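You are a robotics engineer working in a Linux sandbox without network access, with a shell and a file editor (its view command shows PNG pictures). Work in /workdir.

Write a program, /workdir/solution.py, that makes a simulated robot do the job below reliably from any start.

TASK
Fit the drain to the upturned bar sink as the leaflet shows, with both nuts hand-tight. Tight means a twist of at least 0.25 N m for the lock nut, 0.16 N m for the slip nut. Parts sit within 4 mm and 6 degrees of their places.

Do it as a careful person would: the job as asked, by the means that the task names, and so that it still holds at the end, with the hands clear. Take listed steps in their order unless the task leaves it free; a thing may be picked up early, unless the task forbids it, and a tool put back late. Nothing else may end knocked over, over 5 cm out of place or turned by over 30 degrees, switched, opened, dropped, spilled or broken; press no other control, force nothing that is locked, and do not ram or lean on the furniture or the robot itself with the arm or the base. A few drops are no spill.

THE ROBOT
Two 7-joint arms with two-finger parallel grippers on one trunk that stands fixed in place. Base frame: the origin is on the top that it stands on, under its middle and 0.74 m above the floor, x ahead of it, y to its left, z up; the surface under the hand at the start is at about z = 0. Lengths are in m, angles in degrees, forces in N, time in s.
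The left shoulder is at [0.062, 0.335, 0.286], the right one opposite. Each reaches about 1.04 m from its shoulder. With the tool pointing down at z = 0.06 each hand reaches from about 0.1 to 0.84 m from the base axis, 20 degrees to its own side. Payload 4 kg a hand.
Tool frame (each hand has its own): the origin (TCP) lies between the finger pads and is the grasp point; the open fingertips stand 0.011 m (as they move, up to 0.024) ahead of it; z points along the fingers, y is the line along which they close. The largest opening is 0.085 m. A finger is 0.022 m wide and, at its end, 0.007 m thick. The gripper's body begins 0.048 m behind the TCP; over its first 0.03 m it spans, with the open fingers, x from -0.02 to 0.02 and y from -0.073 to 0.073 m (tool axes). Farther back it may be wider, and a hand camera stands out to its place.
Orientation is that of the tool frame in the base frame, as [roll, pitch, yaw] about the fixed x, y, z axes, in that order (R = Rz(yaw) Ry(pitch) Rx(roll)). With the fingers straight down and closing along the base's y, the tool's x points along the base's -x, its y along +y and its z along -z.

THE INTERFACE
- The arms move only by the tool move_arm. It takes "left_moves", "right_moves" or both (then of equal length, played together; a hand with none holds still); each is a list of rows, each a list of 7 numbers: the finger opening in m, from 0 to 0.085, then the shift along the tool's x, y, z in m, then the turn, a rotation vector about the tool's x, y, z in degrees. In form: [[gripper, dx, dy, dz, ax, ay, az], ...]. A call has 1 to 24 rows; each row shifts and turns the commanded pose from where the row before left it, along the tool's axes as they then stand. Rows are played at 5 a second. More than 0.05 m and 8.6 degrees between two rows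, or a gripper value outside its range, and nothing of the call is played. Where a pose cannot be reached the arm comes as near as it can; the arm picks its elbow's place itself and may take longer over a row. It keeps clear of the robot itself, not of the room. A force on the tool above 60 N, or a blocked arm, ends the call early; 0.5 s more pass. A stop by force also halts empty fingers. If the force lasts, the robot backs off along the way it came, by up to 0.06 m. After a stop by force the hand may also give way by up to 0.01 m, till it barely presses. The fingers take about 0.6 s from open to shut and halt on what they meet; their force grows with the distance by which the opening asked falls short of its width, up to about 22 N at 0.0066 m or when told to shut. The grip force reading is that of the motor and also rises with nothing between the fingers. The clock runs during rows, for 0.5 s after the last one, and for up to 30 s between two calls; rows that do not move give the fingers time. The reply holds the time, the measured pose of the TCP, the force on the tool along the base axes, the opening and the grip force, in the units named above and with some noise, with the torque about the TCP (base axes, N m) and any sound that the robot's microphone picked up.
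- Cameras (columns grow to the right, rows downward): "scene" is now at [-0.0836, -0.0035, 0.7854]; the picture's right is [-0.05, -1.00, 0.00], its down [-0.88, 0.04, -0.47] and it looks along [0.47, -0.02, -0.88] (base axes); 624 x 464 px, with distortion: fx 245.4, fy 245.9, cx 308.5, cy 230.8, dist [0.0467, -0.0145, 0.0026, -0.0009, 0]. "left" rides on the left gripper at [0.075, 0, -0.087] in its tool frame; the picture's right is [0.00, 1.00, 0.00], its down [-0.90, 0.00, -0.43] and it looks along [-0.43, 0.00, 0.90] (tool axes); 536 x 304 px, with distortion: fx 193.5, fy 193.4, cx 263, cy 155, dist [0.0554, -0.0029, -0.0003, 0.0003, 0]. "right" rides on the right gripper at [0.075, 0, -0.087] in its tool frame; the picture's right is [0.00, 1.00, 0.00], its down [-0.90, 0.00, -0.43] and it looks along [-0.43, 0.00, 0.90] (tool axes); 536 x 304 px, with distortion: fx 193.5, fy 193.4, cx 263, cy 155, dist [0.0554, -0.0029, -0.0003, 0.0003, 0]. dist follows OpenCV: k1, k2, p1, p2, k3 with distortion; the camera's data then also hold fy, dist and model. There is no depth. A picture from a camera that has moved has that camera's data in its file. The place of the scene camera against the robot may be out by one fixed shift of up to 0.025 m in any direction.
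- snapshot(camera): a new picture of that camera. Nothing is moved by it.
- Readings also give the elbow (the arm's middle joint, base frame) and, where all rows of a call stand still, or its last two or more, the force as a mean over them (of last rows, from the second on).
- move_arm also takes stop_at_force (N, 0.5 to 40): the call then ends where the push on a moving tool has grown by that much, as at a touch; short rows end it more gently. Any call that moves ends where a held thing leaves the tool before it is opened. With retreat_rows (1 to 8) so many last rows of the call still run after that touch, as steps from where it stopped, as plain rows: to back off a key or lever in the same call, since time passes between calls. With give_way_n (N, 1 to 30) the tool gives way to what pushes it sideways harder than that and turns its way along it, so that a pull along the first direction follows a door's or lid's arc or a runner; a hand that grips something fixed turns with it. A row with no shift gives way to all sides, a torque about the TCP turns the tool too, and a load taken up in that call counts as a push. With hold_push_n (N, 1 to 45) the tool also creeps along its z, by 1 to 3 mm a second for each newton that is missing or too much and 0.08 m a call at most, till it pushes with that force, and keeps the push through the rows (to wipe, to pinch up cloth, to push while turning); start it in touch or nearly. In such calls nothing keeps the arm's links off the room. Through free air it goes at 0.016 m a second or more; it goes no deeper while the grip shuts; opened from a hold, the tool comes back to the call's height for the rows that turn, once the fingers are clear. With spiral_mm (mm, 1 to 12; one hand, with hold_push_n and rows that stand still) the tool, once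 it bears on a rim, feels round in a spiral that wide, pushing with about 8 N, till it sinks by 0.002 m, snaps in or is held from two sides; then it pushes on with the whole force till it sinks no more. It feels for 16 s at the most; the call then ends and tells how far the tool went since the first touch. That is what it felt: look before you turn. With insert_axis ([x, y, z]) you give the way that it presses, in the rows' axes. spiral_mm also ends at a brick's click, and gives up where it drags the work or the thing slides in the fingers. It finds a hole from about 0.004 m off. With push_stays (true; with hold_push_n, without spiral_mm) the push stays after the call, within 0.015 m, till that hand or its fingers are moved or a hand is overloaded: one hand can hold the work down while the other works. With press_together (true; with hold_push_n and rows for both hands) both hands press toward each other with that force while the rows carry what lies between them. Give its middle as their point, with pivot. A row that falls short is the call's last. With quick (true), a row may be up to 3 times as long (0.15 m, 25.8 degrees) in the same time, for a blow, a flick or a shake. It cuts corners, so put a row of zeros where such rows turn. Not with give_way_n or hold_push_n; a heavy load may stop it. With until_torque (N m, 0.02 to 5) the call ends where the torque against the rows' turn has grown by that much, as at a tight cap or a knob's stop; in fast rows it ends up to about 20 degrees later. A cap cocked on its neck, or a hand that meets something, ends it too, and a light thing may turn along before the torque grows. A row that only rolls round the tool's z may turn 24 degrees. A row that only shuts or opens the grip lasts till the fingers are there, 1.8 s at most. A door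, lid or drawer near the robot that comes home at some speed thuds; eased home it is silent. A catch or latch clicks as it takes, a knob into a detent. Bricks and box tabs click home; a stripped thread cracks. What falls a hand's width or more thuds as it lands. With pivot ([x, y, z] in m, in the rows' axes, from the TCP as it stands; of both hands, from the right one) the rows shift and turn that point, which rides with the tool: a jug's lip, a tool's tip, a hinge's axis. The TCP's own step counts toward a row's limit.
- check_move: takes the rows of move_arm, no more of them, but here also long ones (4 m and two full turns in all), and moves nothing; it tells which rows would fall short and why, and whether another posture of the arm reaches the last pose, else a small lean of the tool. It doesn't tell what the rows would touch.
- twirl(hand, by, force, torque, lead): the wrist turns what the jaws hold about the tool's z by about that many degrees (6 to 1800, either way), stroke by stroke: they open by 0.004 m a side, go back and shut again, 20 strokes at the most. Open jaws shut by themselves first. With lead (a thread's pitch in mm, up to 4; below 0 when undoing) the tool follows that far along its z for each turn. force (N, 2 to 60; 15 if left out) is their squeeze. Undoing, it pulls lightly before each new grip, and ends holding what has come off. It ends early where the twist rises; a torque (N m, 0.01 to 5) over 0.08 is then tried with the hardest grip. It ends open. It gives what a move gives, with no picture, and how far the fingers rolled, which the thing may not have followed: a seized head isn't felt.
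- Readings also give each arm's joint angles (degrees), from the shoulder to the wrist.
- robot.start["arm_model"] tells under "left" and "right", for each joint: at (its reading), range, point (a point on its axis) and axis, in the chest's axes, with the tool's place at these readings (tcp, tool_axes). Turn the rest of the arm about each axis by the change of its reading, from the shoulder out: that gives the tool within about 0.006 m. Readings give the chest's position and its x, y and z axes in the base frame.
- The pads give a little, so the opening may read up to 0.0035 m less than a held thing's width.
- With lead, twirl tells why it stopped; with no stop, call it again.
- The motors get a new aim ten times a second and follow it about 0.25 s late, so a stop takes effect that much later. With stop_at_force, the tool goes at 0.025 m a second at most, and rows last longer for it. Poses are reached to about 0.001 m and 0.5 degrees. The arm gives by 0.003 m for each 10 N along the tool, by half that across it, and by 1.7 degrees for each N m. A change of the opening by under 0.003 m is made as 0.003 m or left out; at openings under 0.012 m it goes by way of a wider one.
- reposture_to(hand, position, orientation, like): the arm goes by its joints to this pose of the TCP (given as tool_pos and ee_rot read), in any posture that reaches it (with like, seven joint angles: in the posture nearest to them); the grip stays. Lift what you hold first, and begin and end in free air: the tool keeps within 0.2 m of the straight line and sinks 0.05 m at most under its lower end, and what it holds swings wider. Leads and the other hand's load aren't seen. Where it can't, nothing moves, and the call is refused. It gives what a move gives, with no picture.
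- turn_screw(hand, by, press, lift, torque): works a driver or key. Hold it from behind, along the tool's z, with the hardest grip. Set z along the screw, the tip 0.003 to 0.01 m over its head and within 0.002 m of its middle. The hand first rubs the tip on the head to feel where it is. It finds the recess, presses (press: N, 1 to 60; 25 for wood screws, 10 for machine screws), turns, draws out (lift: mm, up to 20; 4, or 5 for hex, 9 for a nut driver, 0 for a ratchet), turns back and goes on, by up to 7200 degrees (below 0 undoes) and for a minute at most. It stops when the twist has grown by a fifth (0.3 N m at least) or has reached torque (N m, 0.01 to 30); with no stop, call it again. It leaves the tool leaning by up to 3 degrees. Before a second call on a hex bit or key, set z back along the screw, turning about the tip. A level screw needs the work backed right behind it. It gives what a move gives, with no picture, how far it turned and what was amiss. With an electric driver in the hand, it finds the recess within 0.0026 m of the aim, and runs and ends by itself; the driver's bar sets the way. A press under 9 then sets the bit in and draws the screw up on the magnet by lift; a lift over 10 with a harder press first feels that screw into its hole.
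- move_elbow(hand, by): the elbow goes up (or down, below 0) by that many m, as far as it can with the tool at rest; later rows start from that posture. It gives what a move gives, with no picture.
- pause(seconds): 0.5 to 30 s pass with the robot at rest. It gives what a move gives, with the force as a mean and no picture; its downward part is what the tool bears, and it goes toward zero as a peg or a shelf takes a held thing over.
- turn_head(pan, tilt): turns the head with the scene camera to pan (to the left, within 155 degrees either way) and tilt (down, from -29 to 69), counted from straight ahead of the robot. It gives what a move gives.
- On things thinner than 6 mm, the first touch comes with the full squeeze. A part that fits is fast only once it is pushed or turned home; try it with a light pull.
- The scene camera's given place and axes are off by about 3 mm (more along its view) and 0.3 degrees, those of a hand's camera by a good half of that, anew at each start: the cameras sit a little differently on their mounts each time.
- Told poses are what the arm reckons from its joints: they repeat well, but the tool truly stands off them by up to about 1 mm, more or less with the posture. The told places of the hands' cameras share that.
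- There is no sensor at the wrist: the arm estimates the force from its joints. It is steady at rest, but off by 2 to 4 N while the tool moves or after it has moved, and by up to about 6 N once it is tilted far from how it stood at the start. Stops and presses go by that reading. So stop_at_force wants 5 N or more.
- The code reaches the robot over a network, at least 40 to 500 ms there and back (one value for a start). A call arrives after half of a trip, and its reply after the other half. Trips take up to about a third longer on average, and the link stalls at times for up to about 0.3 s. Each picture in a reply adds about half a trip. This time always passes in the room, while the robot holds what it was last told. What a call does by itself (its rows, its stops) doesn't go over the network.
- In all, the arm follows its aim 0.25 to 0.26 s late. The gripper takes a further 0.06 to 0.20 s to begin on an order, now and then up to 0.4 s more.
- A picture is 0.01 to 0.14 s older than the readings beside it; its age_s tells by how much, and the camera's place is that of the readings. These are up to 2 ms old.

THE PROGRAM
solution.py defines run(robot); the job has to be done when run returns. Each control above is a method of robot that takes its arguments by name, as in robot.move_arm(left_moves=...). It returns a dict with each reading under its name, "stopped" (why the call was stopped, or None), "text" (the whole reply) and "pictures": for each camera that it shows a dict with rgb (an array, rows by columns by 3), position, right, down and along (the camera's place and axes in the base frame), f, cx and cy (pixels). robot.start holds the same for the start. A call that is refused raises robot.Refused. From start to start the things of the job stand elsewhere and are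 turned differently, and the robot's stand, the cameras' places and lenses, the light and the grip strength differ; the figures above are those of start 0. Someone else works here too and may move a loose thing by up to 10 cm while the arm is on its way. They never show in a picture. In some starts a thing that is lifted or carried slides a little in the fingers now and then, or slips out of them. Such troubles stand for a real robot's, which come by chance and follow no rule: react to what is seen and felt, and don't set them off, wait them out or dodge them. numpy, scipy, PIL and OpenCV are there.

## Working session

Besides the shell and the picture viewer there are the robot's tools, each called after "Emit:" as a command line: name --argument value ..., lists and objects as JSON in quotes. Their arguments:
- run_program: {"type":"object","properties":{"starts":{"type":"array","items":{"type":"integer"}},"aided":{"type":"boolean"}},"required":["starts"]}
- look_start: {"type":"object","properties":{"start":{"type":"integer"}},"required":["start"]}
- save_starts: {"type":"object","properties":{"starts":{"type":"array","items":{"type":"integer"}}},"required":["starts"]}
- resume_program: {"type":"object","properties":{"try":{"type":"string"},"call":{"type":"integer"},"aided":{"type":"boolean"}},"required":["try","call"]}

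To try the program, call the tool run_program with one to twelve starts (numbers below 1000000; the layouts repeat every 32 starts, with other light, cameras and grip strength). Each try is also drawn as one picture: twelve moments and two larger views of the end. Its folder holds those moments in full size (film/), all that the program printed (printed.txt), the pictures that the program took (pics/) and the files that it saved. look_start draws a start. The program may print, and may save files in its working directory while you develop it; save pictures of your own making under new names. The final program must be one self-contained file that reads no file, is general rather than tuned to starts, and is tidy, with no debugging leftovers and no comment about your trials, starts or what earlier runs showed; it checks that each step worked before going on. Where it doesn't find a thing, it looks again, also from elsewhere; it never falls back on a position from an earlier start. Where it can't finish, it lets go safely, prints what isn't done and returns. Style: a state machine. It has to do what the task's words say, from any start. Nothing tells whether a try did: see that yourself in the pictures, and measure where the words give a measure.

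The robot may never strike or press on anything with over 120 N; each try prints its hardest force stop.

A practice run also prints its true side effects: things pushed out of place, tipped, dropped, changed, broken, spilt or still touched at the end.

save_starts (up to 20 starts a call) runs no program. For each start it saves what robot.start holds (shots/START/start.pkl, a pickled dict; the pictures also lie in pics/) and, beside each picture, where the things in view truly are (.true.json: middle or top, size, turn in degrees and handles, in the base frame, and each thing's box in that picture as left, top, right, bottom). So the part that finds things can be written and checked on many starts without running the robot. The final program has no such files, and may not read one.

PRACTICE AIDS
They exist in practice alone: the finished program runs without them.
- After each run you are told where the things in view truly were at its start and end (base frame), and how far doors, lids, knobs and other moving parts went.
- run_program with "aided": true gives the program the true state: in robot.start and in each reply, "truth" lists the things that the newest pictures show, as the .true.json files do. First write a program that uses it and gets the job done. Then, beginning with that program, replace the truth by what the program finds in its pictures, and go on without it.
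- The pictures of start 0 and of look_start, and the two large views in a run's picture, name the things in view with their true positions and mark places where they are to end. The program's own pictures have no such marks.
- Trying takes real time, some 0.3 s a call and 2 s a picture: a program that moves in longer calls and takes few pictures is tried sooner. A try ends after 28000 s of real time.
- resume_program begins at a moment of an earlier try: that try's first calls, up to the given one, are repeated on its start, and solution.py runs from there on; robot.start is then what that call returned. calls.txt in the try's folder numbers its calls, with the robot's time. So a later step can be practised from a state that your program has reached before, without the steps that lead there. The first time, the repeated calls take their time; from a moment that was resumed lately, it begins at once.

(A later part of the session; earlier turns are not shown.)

Emit:
run_program --starts '[113,114,115,116,117,118,119,120,121,122,123,124]'

```text
start 113: the program ran to its end; ended at 866 s after 438 calls; force stops 0; side effects: none; picture: runs/105_start113/film.png
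truly, at the start (base frame, m): rubber gasket middle [0.22, 0.308, 0.02], turned -70.0 degrees; friction ring middle [0.266, 0.18, 0.019], turned -70.0 degrees; lock shell middle [0.544, -0.295, 0.021], turned -88.0 degrees; tailpiece washer middle [0.406, -0.362, 0.006], turned -159.0 degrees; flanged tailpiece middle [0.442, -0.467, 0.038], turned 36.0 degrees; lock nut middle [0.214, -0.315, 0.005], turned -43.0 degrees; bar sink middle [0.31, -0.08, 0.097], turned -90.0 degrees; sink clip carton middle [0.63, -0.56, 0.04], turned -97.0 degrees
truly, at the end (base frame, m): rubber gasket middle [0.313, -0.079, 0.129], turned -85.0 degrees; friction ring middle [0.312, -0.078, 0.131], turned -81.0 degrees; lock shell middle [0.312, -0.079, 0.153], turned -95.0 degrees; flanged tailpiece middle [0.312, -0.079, 0.233], turned 31.0 degrees; lock nut middle [0.312, -0.079, 0.178], turned -65.0 degrees; slip nut middle [0.312, -0.079, 0.193], turned -103.0 degrees; drain leaflet middle [0.54, 0.328, 0.133], turned -82.0 degrees; seal rest middle [0.243, 0.244, 0.009], turned -70.0 degrees
The drain is fitted and both nuts are tight.

start 114: the program ran to its end; ended at 827 s after 471 calls; force stops 0; side effects: none; picture: runs/105_start114/film.png
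truly, at the start (base frame, m): rubber gasket middle [0.283, 0.325, 0.02], turned -87.0 degrees; friction ring middle [0.292, 0.19, 0.019], turned -87.0 degrees; lock shell middle [0.414, -0.328, 0.021], turned -82.0 degrees; tailpiece washer middle [0.288, -0.332, 0.006], turned -10.0 degrees; flanged tailpiece middle [0.304, -0.531, 0.038], turned 90.0 degrees; lock nut middle [0.45, -0.473, 0.005], turned -36.0 degrees; slip nut middle [0.085, -0.194, 0.008], turned -93.0 degrees; bar sink middle [0.31, -0.08, 0.097], turned -90.0 degrees
truly, at the end (base frame, m): rubber gasket middle [0.309, -0.08, 0.129], turned -84.0 degrees; friction ring middle [0.308, -0.079, 0.131], turned -83.0 degrees; lock shell middle [0.309, -0.079, 0.153], turned -84.0 degrees; flanged tailpiece middle [0.309, -0.08, 0.233], turned 89.0 degrees; lock nut middle [0.309, -0.079, 0.178], turned -54.0 degrees; slip nut middle [0.309, -0.079, 0.193], turned -89.0 degrees; drain leaflet middle [0.543, 0.304, 0.133], turned -94.0 degrees; seal rest middle [0.287, 0.258, 0.009], turned -87.0 degrees
The drain is fitted and both nuts are tight.

start 115: the program ran to its end; ended at 900 s after 545 calls; force stops 0; side effects: none; picture: runs/105_start115/film.png
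truly, at the start (base frame, m): rubber gasket middle [0.295, 0.375, 0.02], turned -121.0 degrees; friction ring middle [0.224, 0.259, 0.019], turned -121.0 degrees; lock shell middle [0.369, -0.324, 0.021], turned -126.0 degrees; tailpiece washer middle [0.197, -0.455, 0.006], turned -95.0 degrees; flanged tailpiece middle [0.556, -0.377, 0.038], turned 98.0 degrees; lock nut middle [0.127, -0.188, 0.005], turned -142.0 degrees; slip nut middle [0.24, -0.34, 0.008], turned -74.0 degrees; bar sink middle [0.36, -0.03, 0.097], turned -90.0 degrees; drain leaflet middle [0.6, 0.376, 0.133], turned -102.0 degrees
truly, at the end (base frame, m): rubber gasket middle [0.359, -0.034, 0.129], turned -133.0 degrees; friction ring middle [0.359, -0.032, 0.131], turned 22.0 degrees; lock shell middle [0.358, -0.033, 0.153], turned -130.0 degrees; flanged tailpiece middle [0.358, -0.034, 0.233], turned 134.0 degrees; lock nut middle [0.358, -0.033, 0.178], turned -166.0 degrees; slip nut middle [0.358, -0.033, 0.193], turned -19.0 degrees; seal rest middle [0.26, 0.317, 0.009], turned -121.0 degrees; drain leaflet middle [0.6, 0.376, 0.133], turned -102.0 degrees
Setback: the friction ring slipped out of the jaws.
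Setback: the friction ring slipped out of the jaws.
Setback: the friction ring slipped out of the jaws.
Setback: the slip nut slipped out of the jaws.
The drain is fitted and both nuts are tight.

start 116: the program ran to its end; ended at 1093 s after 641 calls; force stops 0; side effects: none; picture: runs/105_start116/film.png
truly, at the start (base frame, m): rubber gasket middle [0.617, 0.423, 0.02], turned -136.0 degrees; friction ring middle [0.52, 0.328, 0.019], turned -136.0 degrees; lock shell middle [0.002, 0.19, 0.021], turned -30.0 degrees; tailpiece washer middle [0.018, -0.124, 0.006], turned -67.0 degrees; flanged tailpiece middle [0.099, -0.165, 0.038], turned -41.0 degrees; lock nut middle [0.126, 0.031, 0.005], turned 127.0 degrees; slip nut middle [0.244, -0.104, 0.008], turned -48.0 degrees; bar sink middle [0.304, 0.148, 0.097], turned -135.0 degrees; seal rest middle [0.568, 0.376, 0.009], turned -136.0 degrees
truly, at the end (base frame, m): rubber gasket middle [0.304, 0.15, 0.129], turned -130.0 degrees; friction ring middle [0.305, 0.149, 0.131], turned -132.0 degrees; lock shell middle [0.305, 0.149, 0.153], turned -35.0 degrees; flanged tailpiece middle [0.305, 0.149, 0.233], turned -90.0 degrees; lock nut middle [0.305, 0.149, 0.178], turned 107.0 degrees; slip nut middle [0.305, 0.149, 0.193], turned -72.0 degrees; sink clip carton middle [0.191, -0.417, 0.04], turned -142.0 degrees
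Setback: the tailpiece slipped out of the jaws.
The tailpiece is not in its place.
Setback: neither hand can get to where it is needed.
The tailpiece is not in its place.
Setback: neither hand can get to where it is needed.
The tailpiece is not in its place.
The tailpiece is not in its place.
Setback: the slip nut slipped out of the jaws.
The drain is fitted and both nuts are tight.

start 117: the program ran to its end; ended at 949 s after 491 calls; force stops 0; side effects: none; picture: runs/105_start117/film.png
truly, at the start (base frame, m): rubber gasket middle [0.227, 0.36, 0.02], turned -105.0 degrees; friction ring middle [0.192, 0.228, 0.019], turned -105.0 degrees; lock shell middle [0.201, -0.279, 0.021], turned -86.0 degrees; tailpiece washer middle [0.569, -0.429, 0.006], turned 125.0 degrees; flanged tailpiece middle [0.503, -0.349, 0.038], turned -39.0 degrees; lock nut middle [0.533, -0.248, 0.005], turned -97.0 degrees; slip nut middle [0.332, -0.292, 0.008], turned 15.0 degrees; bar sink middle [0.36, -0.03, 0.097], turned -90.0 degrees; drain leaflet middle [0.475, 0.346, 0.133], turned -90.0 degrees
truly, at the end (base frame, m): rubber gasket middle [0.36, -0.028, 0.129], turned -112.0 degrees; friction ring middle [0.36, -0.028, 0.131], turned -107.0 degrees; lock shell middle [0.359, -0.029, 0.153], turned -94.0 degrees; flanged tailpiece middle [0.359, -0.029, 0.233], turned -42.0 degrees; lock nut middle [0.359, -0.029, 0.178], turned -105.0 degrees; slip nut middle [0.359, -0.029, 0.193], turned -30.0 degrees; drain leaflet middle [0.475, 0.346, 0.133], turned -90.0 degrees; seal rest middle [0.21, 0.294, 0.009], turned -105.0 degrees
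Setback: the tailpiece washer slipped out of the jaws.
The drain is fitted and both nuts are tight.

start 118: the program ran to its end; ended at 912 s after 475 calls; force stops 0; side effects: none; picture: runs/105_start118/film.png
truly, at the start (base frame, m): rubber gasket middle [0.245, 0.391, 0.02], turned -78.0 degrees; friction ring middle [0.273, 0.258, 0.019], turned -78.0 degrees; lock shell middle [0.304, -0.265, 0.021], turned -21.0 degrees; tailpiece washer middle [0.206, -0.396, 0.006], turned -20.0 degrees; flanged tailpiece middle [0.217, -0.505, 0.038], turned -86.0 degrees; lock nut middle [0.52, -0.31, 0.005], turned -15.0 degrees; slip nut middle [0.113, -0.176, 0.008], turned 115.0 degrees; bar sink middle [0.36, -0.03, 0.097], turned -90.0 degrees
truly, at the end (base frame, m): rubber gasket middle [0.358, -0.03, 0.129], turned -72.0 degrees; friction ring middle [0.358, -0.032, 0.131], turned -87.0 degrees; lock shell middle [0.358, -0.031, 0.153], turned -23.0 degrees; flanged tailpiece middle [0.358, -0.031, 0.233], turned -87.0 degrees; lock nut middle [0.358, -0.031, 0.178], turned 11.0 degrees; slip nut middle [0.358, -0.031, 0.193], turned -144.0 degrees; drain leaflet middle [0.499, 0.383, 0.133], turned -96.0 degrees; seal rest middle [0.259, 0.324, 0.009], turned -78.0 degrees
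The drain is fitted and both nuts are tight.

start 119: the program ran to its end; ended at 825 s after 436 calls; force stops 0; side effects: none; picture: runs/105_start119/film.png
truly, at the start (base frame, m): rubber gasket middle [0.202, 0.356, 0.02], turned -58.0 degrees; friction ring middle [0.274, 0.241, 0.019], turned -58.0 degrees; lock shell middle [0.255, -0.339, 0.021], turned 170.0 degrees; tailpiece washer middle [0.429, -0.34, 0.006], turned 9.0 degrees; flanged tailpiece middle [0.264, -0.481, 0.038], turned -13.0 degrees; lock nut middle [0.634, -0.208, 0.005], turned 20.0 degrees; slip nut middle [0.371, -0.489, 0.008], turned 62.0 degrees; bar sink middle [0.36, -0.03, 0.097], turned -90.0 degrees; sink clip carton middle [0.68, -0.51, 0.04], turned -97.0 degrees
truly, at the end (base frame, m): rubber gasket middle [0.361, -0.031, 0.129], turned -81.0 degrees; friction ring middle [0.361, -0.032, 0.131], turned -55.0 degrees; lock shell middle [0.361, -0.031, 0.153], turned 167.0 degrees; flanged tailpiece middle [0.361, -0.03, 0.233], turned -33.0 degrees; lock nut middle [0.361, -0.031, 0.178], turned 31.0 degrees; slip nut middle [0.361, -0.031, 0.193], turned 24.0 degrees; drain leaflet middle [0.476, 0.368, 0.133], turned -91.0 degrees; seal rest middle [0.238, 0.299, 0.009], turned -58.0 degrees
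The drain is fitted and both nuts are tight.

start 120: the program ran to its end; ended at 789 s after 441 calls; force stops 0; side effects: none; picture: runs/105_start120/film.png
truly, at the start (base frame, m): rubber gasket middle [0.69, -0.381, 0.02], turned 145.0 degrees; friction ring middle [0.578, -0.303, 0.019], turned 145.0 degrees; lock shell middle [0.117, -0.071, 0.021], turned 32.0 degrees; tailpiece washer middle [0.262, 0.043, 0.006], turned 179.0 degrees; flanged tailpiece middle [0.097, 0.073, 0.038], turned -99.0 degrees; lock nut middle [0.436, 0.014, 0.005], turned -137.0 degrees; slip nut middle [0.354, 0.128, 0.008], turned 112.0 degrees; bar sink middle [0.29, -0.233, 0.097], turned 135.0 degrees; drain leaflet middle [0.452, -0.635, 0.133], turned 119.0 degrees; seal rest middle [0.634, -0.342, 0.009], turned 145.0 degrees
truly, at the end (base frame, m): rubber gasket middle [0.289, -0.235, 0.129], turned 144.0 degrees; friction ring middle [0.289, -0.235, 0.131], turned 143.0 degrees; lock shell middle [0.29, -0.234, 0.153], turned 59.0 degrees; flanged tailpiece middle [0.29, -0.234, 0.233], turned -100.0 degrees; lock nut middle [0.29, -0.234, 0.178], turned -175.0 degrees; slip nut middle [0.29, -0.234, 0.193], turned -59.0 degrees; drain leaflet middle [0.452, -0.635, 0.133], turned 119.0 degrees
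The drain is fitted and both nuts are tight.

start 121: the program ran to its end; ended at 786 s after 444 calls; force stops 0; side effects: none; picture: runs/105_start121/film.png
truly, at the start (base frame, m): rubber gasket middle [0.229, 0.337, 0.02], turned -83.0 degrees; friction ring middle [0.245, 0.202, 0.019], turned -83.0 degrees; lock shell middle [0.209, -0.298, 0.021], turned -13.0 degrees; tailpiece washer middle [0.268, -0.428, 0.006], turned 67.0 degrees; flanged tailpiece middle [0.486, -0.306, 0.038], turned -5.0 degrees; lock nut middle [0.396, -0.281, 0.005], turned -117.0 degrees; slip nut middle [0.362, -0.413, 0.008], turned 152.0 degrees; bar sink middle [0.36, -0.03, 0.097], turned -90.0 degrees; sink clip carton middle [0.68, -0.51, 0.04], turned -97.0 degrees
truly, at the end (base frame, m): rubber gasket middle [0.362, -0.027, 0.129], turned -91.0 degrees; friction ring middle [0.364, -0.028, 0.131], turned -83.0 degrees; lock shell middle [0.363, -0.028, 0.153], turned -22.0 degrees; flanged tailpiece middle [0.363, -0.028, 0.233], turned -13.0 degrees; lock nut middle [0.363, -0.028, 0.178], turned -147.0 degrees; slip nut middle [0.363, -0.028, 0.193], turned 177.0 degrees; seal rest middle [0.237, 0.27, 0.009], turned -83.0 degrees
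The drain is fitted and both nuts are tight.

start 122: the program ran to its end; ended at 878 s after 478 calls; force stops 0; side effects: none; picture: runs/105_start122/film.png
truly, at the start (base frame, m): rubber gasket middle [0.255, 0.373, 0.02], turned -98.0 degrees; friction ring middle [0.236, 0.238, 0.019], turned -98.0 degrees; lock shell middle [0.319, -0.303, 0.021], turned -64.0 degrees; tailpiece washer middle [0.203, -0.415, 0.006], turned -81.0 degrees; flanged tailpiece middle [0.125, -0.24, 0.038], turned 65.0 degrees; lock nut middle [0.555, -0.257, 0.005], turned 168.0 degrees; slip nut middle [0.393, -0.482, 0.008], turned -133.0 degrees; bar sink middle [0.36, -0.03, 0.097], turned -90.0 degrees; sink clip carton middle [0.68, -0.51, 0.04], turned -97.0 degrees
truly, at the end (base frame, m): rubber gasket middle [0.359, -0.03, 0.129], turned -103.0 degrees; friction ring middle [0.361, -0.031, 0.131], turned -110.0 degrees; lock shell middle [0.36, -0.031, 0.153], turned -68.0 degrees; flanged tailpiece middle [0.36, -0.031, 0.233], turned 63.0 degrees; lock nut middle [0.36, -0.031, 0.178], turned 147.0 degrees; slip nut middle [0.36, -0.031, 0.193], turned -163.0 degrees; drain leaflet middle [0.471, 0.384, 0.133], turned -89.0 degrees; seal rest middle [0.246, 0.306, 0.009], turned -98.0 degrees
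The drain is fitted and both nuts are tight.

start 123: the program ran to its end; ended at 856 s after 460 calls; force stops 0; side effects: none; picture: runs/105_start123/film.png
truly, at the start (base frame, m): rubber gasket middle [0.325, 0.319, 0.02], turned -89.0 degrees; friction ring middle [0.328, 0.183, 0.019], turned -89.0 degrees; lock shell middle [0.215, -0.381, 0.021], turned -175.0 degrees; tailpiece washer middle [0.284, -0.513, 0.006], turned -71.0 degrees; flanged tailpiece middle [0.45, -0.368, 0.038], turned -24.0 degrees; lock nut middle [0.567, -0.207, 0.005], turned 127.0 degrees; slip nut middle [0.497, -0.569, 0.008], turned -46.0 degrees; bar sink middle [0.36, -0.08, 0.097], turned -90.0 degrees; sink clip carton middle [0.68, -0.56, 0.04], turned -97.0 degrees
truly, at the end (base frame, m): rubber gasket middle [0.356, -0.082, 0.129], turned -87.0 degrees; friction ring middle [0.355, -0.082, 0.131], turned -88.0 degrees; lock shell middle [0.356, -0.081, 0.153], turned -177.0 degrees; tailpiece washer middle [0.356, -0.081, 0.196], turned -73.0 degrees; flanged tailpiece middle [0.357, -0.082, 0.233], turned -18.0 degrees; lock nut middle [0.356, -0.081, 0.178], turned 104.0 degrees; slip nut middle [0.356, -0.081, 0.193], turned 151.0 degrees; seal rest middle [0.326, 0.251, 0.009], turned -89.0 degrees; drain leaflet middle [0.558, 0.305, 0.133], turned -94.0 degrees
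The drain is fitted and both nuts are tight.

start 124: the program ran to its end; ended at 959 s after 501 calls; force stops 0; side effects: none; picture: runs/105_start124/film.png
truly, at the start (base frame, m): rubber gasket middle [0.332, 0.371, 0.02], turned -112.0 degrees; friction ring middle [0.281, 0.244, 0.019], turned -112.0 degrees; lock shell middle [0.233, -0.372, 0.021], turned -74.0 degrees; tailpiece washer middle [0.449, -0.248, 0.006], turned -120.0 degrees; flanged tailpiece middle [0.473, -0.337, 0.038], turned 36.0 degrees; lock nut middle [0.298, -0.521, 0.005], turned 21.0 degrees; slip nut middle [0.41, -0.465, 0.008], turned 84.0 degrees; bar sink middle [0.36, -0.03, 0.097], turned -90.0 degrees; sink clip carton middle [0.68, -0.51, 0.04], turned -97.0 degrees
truly, at the end (base frame, m): rubber gasket middle [0.357, -0.03, 0.129], turned -99.0 degrees; friction ring middle [0.358, -0.031, 0.131], turned -114.0 degrees; lock shell middle [0.358, -0.03, 0.153], turned -78.0 degrees; flanged tailpiece middle [0.358, -0.03, 0.233], turned 72.0 degrees; lock nut middle [0.358, -0.03, 0.178], turned -4.0 degrees; slip nut middle [0.358, -0.03, 0.193], turned 78.0 degrees; drain leaflet middle [0.53, 0.369, 0.133], turned -91.0 degrees; seal rest middle [0.306, 0.308, 0.009], turned -112.0 degrees
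The drain is fitted and both nuts are tight.
```

```bash
cd /workdir; cmp solution.py dev/final_v2.py && echo same; ls runs/105_start116 | head; cat runs/105_start116/printed.txt; sed -n 300,440p src/g_job.py
```

```text
same
calls.txt
film
film.png
pics
printed.txt
solution.py
Setback: the tailpiece slipped out of the jaws.
The tailpiece is not in its place.
Setback: neither hand can get to where it is needed.
The tailpiece is not in its place.
Setback: neither hand can get to where it is needed.
The tailpiece is not in its place.
The tailpiece is not in its place.
Setback: the slip nut slipped out of the jaws.
The drain is fitted and both nuts are tight.
        room.loose.pop(part, None)
        for lead in self.leads(part):
            over_sink = room.beside_sink(lead * [1, 1, 0]) < 0
            target = np.array([*lead[:2], min(lead[2], room.stack_top()) if over_sink else 0.0])
            with suppress(NoWay):
                picture = self.look(target, 0.29)
                if over_sink:
                    locate_sink(room, picture)
                if self.spot(picture, target, 0.22):
                    return self.fetch
        print(f"The {part.name} is nowhere to be seen.")
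        if part in self.missed:
            return self.finish
        self.missed.add(part)
        self.ghosts.clear()
        return self.check

    def note_found(self, picture, pose):
        room = self.room
        room.loose = {part: at for part, at in room.loose.items() if length(at.p - pose.p) > 0.025}
        room.loose[self.part], room.last_seen[self.part] = pose, pose.p
        self.witness = picture
        if self.part in RINGS and picture.opening > 0.06:
            self.footings = footing(picture, pose)

    def look_again(self, picture, sure, enough):
        """The present part's pose from closer by, or None. A match under sure starts a search."""
        part, before = self.part, self.room.loose[self.part]
        match, pose = fit_resting(self.room, picture, part, before)
        if match < sure:
            better, other = self.search(picture, before.p, 0.15, self.witness)
            if better > max(match + 0.05, CLOSE_MATCH):
                match, pose = better, other
        if match < enough:
            self.ghosts.append((part, before.p))
            return None
        self.note_found(picture, pose)
        return pose

    def hidden(self, hand):
        """Whether the sink hides the present part from the camera of a hand at this pose."""
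        points = self.room.loose[self.part].outward(self.part.cloud[::5])
        return self.room.behind_sink(points, hand.outward(CAMERA)).mean() > 0.3

    def grasps(self, opening):
        """Choose an arm for the present part. Gives grasps after which it reaches the outlet."""
        part, pose = self.part, self.room.loose[self.part]
        poses, costs = (ring_grasps(self.room, part, pose, self.footings) if part in RINGS
                        else lip_grasps(pose) if pinched(part, pose) else round_grasps(part, pose))
        held = np.array([pose.axis @ grasp.R for grasp in poses])
        slants = np.round(np.degrees(np.arctan2(held[:, 0], -held[:, 2])))
        costs += self.wariness(poses) + [10 * self.hidden(grasp) for grasp in poses]
        if upright(pose):
            usual = excess(np.abs(slants), 11 if part in RINGS + (WASHER,) else 18) + 25 * (part is SLIP_NUT)
            costs += np.where(sidelong(part, slants), slants / 16, usual) + 8 * awkward(part, slants)
        else:
            costs += excess(np.abs(slants) - 45, 15)
        above = self.room.on_outlet(self.room.stack_top() + 0.03)

        def extra(arm):
            def burden(poses):
                return arm.burden(poses, SNUG, opening, part, alone=True)

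            onward = {slant: burden([jaw_pose(above, yaw, slant, part.width, part.grip)
                                     for yaw in YAWS]).min() for slant in set(slants)}
            return (costs + burden([backed(grasp, STANDOFF) for grasp in poses]) / 3
                    + [min(onward[slant], 30) * upright(pose) for slant in slants])

        return self.choose(poses, extra, margin=SNUG, opening=opening, without=part)

    def pick(self):
        """Take the present part, with one look from just behind the grasp and one from there."""
        part, room = self.part, self.room
        pose = room.loose[part]
        opening = 0.032 if pinched(part, pose) else min(span(part, pose) + 0.022, WIDEST)
        goals = [backed(grasp, STANDOFF) for grasp in self.grasps(opening)]
        arm = self.arm
        if not arm.calibrated:
            self.calibrate()
        self.attempts.append((part, backed(goals[0], -STANDOFF)))
        goal = arm.travel(goals, lambda goal: [backed(goal, -STANDOFF)], opening=WIDEST)
        self.attempts[-1] = (part, backed(goal, -STANDOFF))
        picture = arm.picture()
        self.note_waiting(picture)
        seen = self.look_again(picture, 0.78 if upright(pose) else 0.9, CLOSE_MATCH)
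        if seen is None:
            return self.find
        if differ(seen, pose, 0.006, 8):
            self.attempts.pop()
            return self.pick
        self.reach_round(seen, backed(goal, -STANDOFF).moved(seen.p - pose.p), opening)
        there = seen if self.hidden(arm.pose) else self.look_again(arm.picture(), 0.55, 0.4)
        if there is None or differ(there, seen, 0.005, 12):
            arm.go([goal], step=0.015)
            return self.pick if there else self.find
        arm.grasp(part, seen)
        self.attempts.pop()
        del room.loose[part]
        on_drain = room.on_drain(part, seen)
        if not on_drain:
            arm.withdraw()
        elif arm.feel_toward(arm.aim.moved(max(room.stack_top() + 0.015 - seen.p[2], 0.01) * UP), 12):
            arm.release(opening)
            raise Setback(f"the {part.name} does not come off the drain")
        return self.set_aside if awkward(part, arm.slant) or (on_drain and part in PERCHED) else self.carry

    def reach_round(self, pose, grasp, opening):
        """Feel the way to a grasp. At a ring the fingertips go on down, past it or to the ground."""
        arm, part = self.arm, self.part
        arm.jaws = opening
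        arm.settle(backed(grasp, STANDOFF - 0.02))
        touched = arm.feel_toward(grasp, force=10)
        if touched and length(arm.pose.p - grasp.p) > 0.007:
            arm.go([backed(grasp, STANDOFF)], step=0.015)
            raise Setback(f"the fingers met something on the way to the {part.name}")
        if part in RINGS:
            if touched or arm.feel_toward(grasp.moved(-0.007 * pose.axis), force=7, step=0.002):
                arm.go([arm.aim.moved(-0.0028 * UP)])
        elif touched:
            arm.rise(0.002)
        else:
            arm.settle(grasp)

    def set_aside(self):
        """Put the part down to take it anew; see meanwhile to what it was to rest on."""
        try:
            self.put_on_clearing()
        except NoWay:
            self.put_below()
        return self.check if self.part in PERCHED else self.find

    def put_on_clearing(self):
        """Put the held part on a clear spot of the table, as nearly upright as the hand can."""
        arm, part, poses, costs = self.arm, self.arm.load, [], []
        leans = {np.clip(arm.slant, -most, most) for most in (75, 65, 57, 50, 40, 20)}
        spots = self.room.clearings(arm.aim.p, arm.shoulder)[:24:3]
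        for spot, lean, yaw, gap in itertools.product(spots, leans, range(0, 360, 30), (0.002, 0.012)):
            R = attitude(yaw, lean)
            poses.append(Pose(lying(part, spot, R @ arm.held.axis).p + gap * UP - R @ arm.held.p, R))
            costs.append(abs(arm.slant - lean) / 2 + 100 * gap + 3 * length(spot - arm.aim.p))
        if not poses:
```

View /workdir/runs/105_start116/film.png

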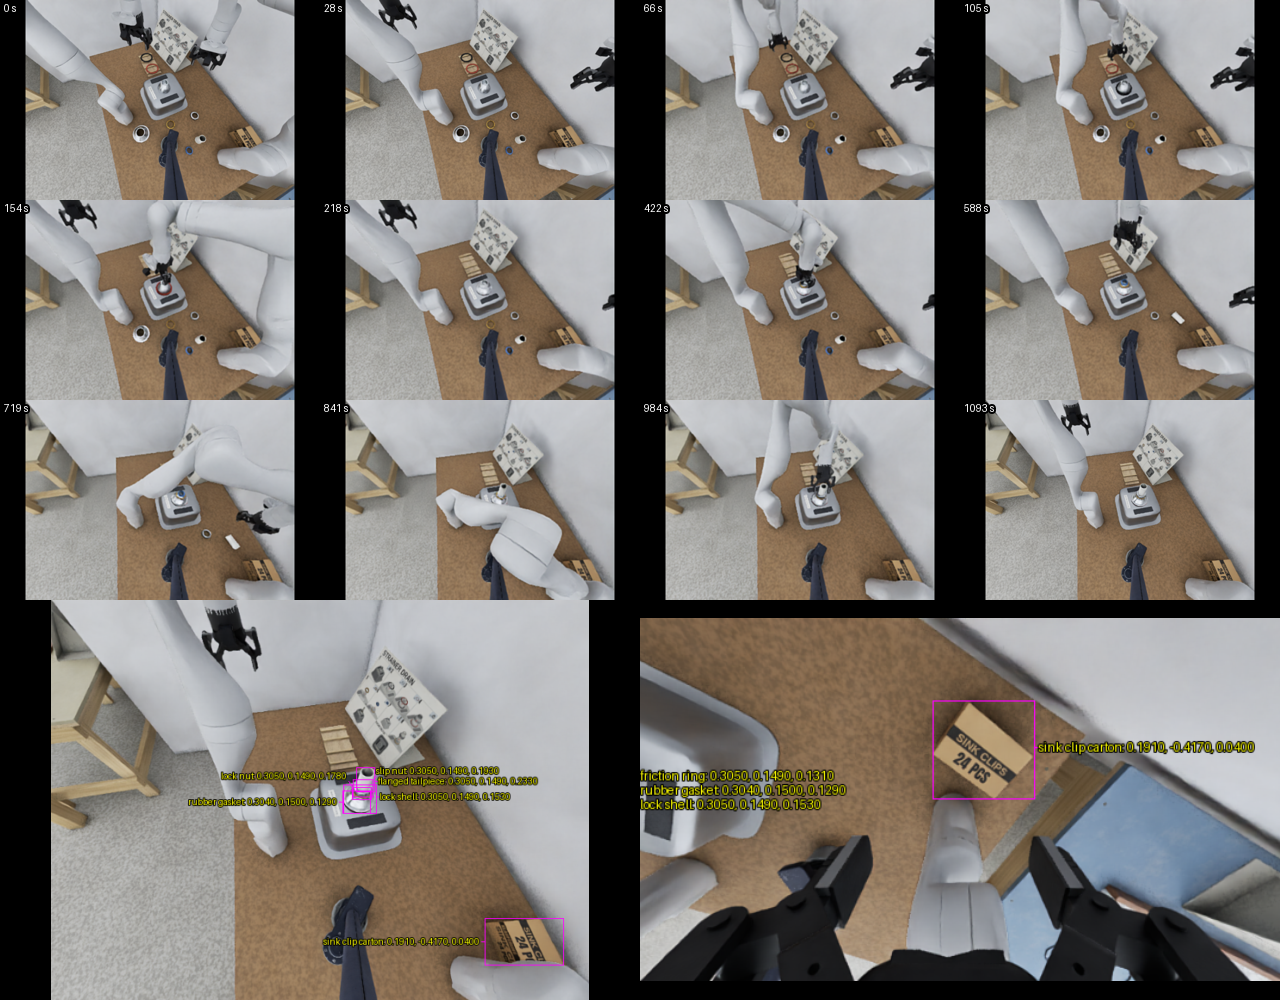

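```bash
cd /workdir; cat dev/show.sh; awk 'NR>=215 && NR<=420' runs/105_start116/calls.txt | cut -c1-170
```

```text
#!/bin/bash
# show.sh run [from-line-pattern]
grep -v -E "\['stops so far[^']*'\]" /workdir/runs/$1*/dev.txt | sed -e "s/'stops so far[^']*', //" | awk '/>> check/{c++; if(c>2) next} !/>> check/{c=0} {print}' | cut -c1-${W:-170}
215 427.2 s reposture_to
216 428.8 s reposture_to
217 430.8 s move_arm
218 431.6 s move_arm
219 431.7 s snapshot
220 432.9 s check_move
221 434.4 s move_arm
222 435.2 s move_arm
223 435.3 s snapshot
224 436.9 s move_arm
225 439.9 s move_arm
226 440.9 s move_arm
227 441.0 s snapshot
228 442.9 s move_arm
229 443.0 s check_move
230 444.2 s move_arm
231 444.3 s check_move
232 446.2 s move_arm
233 448.0 s move_arm
234 448.2 s check_move
235 451.7 s move_arm
236 454.3 s move_arm
237 455.1 s move_arm
238 455.2 s snapshot
239 456.6 s move_arm
240 457.6 s move_arm
241 459.3 s move_arm
242 460.3 s move_arm
243 461.2 s move_arm
244 461.4 s check_move
245 462.9 s move_arm
246 463.6 s move_arm
247 463.8 s snapshot
248 464.2 s check_move
249 467.6 s move_arm
250 468.4 s move_arm
251 468.5 s snapshot
252 472.5 s check_move
253 473.5 s move_arm
254 474.3 s move_arm
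255 474.4 s snapshot
256 475.8 s move_arm
257 476.8 s move_arm
258 479.6 s move_arm
259 480.6 s move_arm
260 481.6 s move_arm
261 481.6 s snapshot
262 482.9 s move_arm
263 483.0 s check_move
264 484.2 s move_arm
265 484.4 s check_move
266 485.0 s move_arm
267 486.0 s move_arm
268 486.2 s check_move
269 487.7 s move_arm
270 488.5 s move_arm
271 488.6 s snapshot
272 492.2 s check_move
273 493.6 s move_arm
274 494.4 s move_arm
275 494.5 s check_move
276 496.7 s move_arm
277 497.5 s move_arm
278 497.6 s snapshot
279 501.2 s check_move
280 504.4 s move_arm
281 508.3 s move_arm
282 510.0 s reposture_to
283 513.2 s move_arm
284 514.7 s move_arm
285 514.9 s check_move
286 518.6 s move_arm
287 520.6 s reposture_to
288 524.0 s move_arm
289 526.0 s reposture_to
290 526.8 s move_arm
291 526.9 s snapshot
292 528.5 s move_arm
293 531.5 s move_arm
294 532.5 s move_arm
295 532.6 s snapshot
296 534.4 s move_arm
297 534.5 s check_move
298 535.9 s move_arm
299 536.3 s check_move
300 538.5 s move_arm
301 539.3 s move_arm
302 541.7 s move_arm
303 542.9 s move_arm
304 544.5 s move_arm
305 544.8 s check_move
306 547.4 s move_arm
307 549.2 s reposture_to
308 551.0 s move_arm
309 551.8 s move_arm
310 551.9 s snapshot
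311 552.4 s check_move
312 555.9 s move_arm
313 557.7 s move_arm
314 559.3 s move_arm
315 559.4 s check_move
316 563.2 s move_arm
317 564.6 s move_arm
318 565.4 s move_arm
319 565.5 s snapshot
320 574.4 s check_move
321 576.6 s move_arm
322 577.4 s move_arm
323 577.5 s snapshot
324 587.9 s move_arm
325 588.7 s move_arm
326 588.9 s check_move
327 590.0 s move_arm
328 590.8 s move_arm
329 590.9 s snapshot
330 591.4 s check_move
331 593.6 s move_arm
332 594.4 s move_arm
333 594.5 s snapshot
334 603.1 s check_move
335 604.3 s move_arm
336 605.1 s move_arm
337 605.2 s snapshot
338 616.3 s check_move
339 618.9 s move_arm
340 619.7 s move_arm
341 619.8 s snapshot
342 629.1 s move_arm
343 629.9 s move_arm
344 630.1 s check_move
345 631.3 s move_arm
346 632.0 s move_arm
347 632.1 s snapshot
348 632.6 s check_move
349 634.8 s move_arm
350 636.9 s reposture_to
351 637.7 s move_arm
352 637.8 s snapshot
353 646.1 s check_move
354 648.3 s move_arm
355 649.1 s move_arm
356 649.2 s snapshot
357 659.0 s check_move
358 659.8 s move_arm
359 660.6 s move_arm
360 660.7 s snapshot
361 671.3 s check_move
362 673.6 s move_arm
363 675.6 s reposture_to
364 678.4 s move_arm
365 679.1 s move_arm
366 679.2 s snapshot
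367 681.0 s turn_head
368 681.1 s snapshot
369 687.5 s check_move
370 688.8 s move_arm
371 690.4 s reposture_to
372 692.0 s reposture_to
373 692.8 s move_arm
374 695.7 s check_move
375 698.2 s move_arm
376 702.4 s move_arm
377 705.8 s move_arm
378 706.6 s move_arm
379 706.7 s snapshot
380 710.5 s check_move
381 713.7 s move_arm
382 714.5 s move_arm
383 714.6 s snapshot
384 719.5 s check_move
385 721.9 s move_arm
386 725.1 s move_arm
387 727.6 s move_arm
388 728.8 s move_arm
389 729.7 s move_arm
390 729.8 s snapshot
391 731.2 s move_arm
392 734.2 s move_arm
393 735.2 s move_arm
394 735.3 s snapshot
395 736.6 s move_arm
396 736.7 s check_move
397 737.9 s move_arm
398 738.4 s check_move
399 740.2 s move_arm
400 742.4 s move_arm
401 745.0 s reposture_to
402 747.3 s reposture_to
403 748.1 s move_arm
404 750.5 s move_arm
405 751.7 s move_arm
406 753.5 s move_arm
407 753.7 s check_move
408 755.9 s move_arm
409 758.1 s move_arm
410 760.1 s reposture_to
411 760.9 s move_arm
412 761.0 s snapshot
413 761.5 s check_move
414 764.1 s move_arm
415 764.9 s move_arm
416 765.0 s snapshot
417 772.6 s check_move
418 775.7 s move_arm
419 776.5 s move_arm
420 777.3 s move_arm
```

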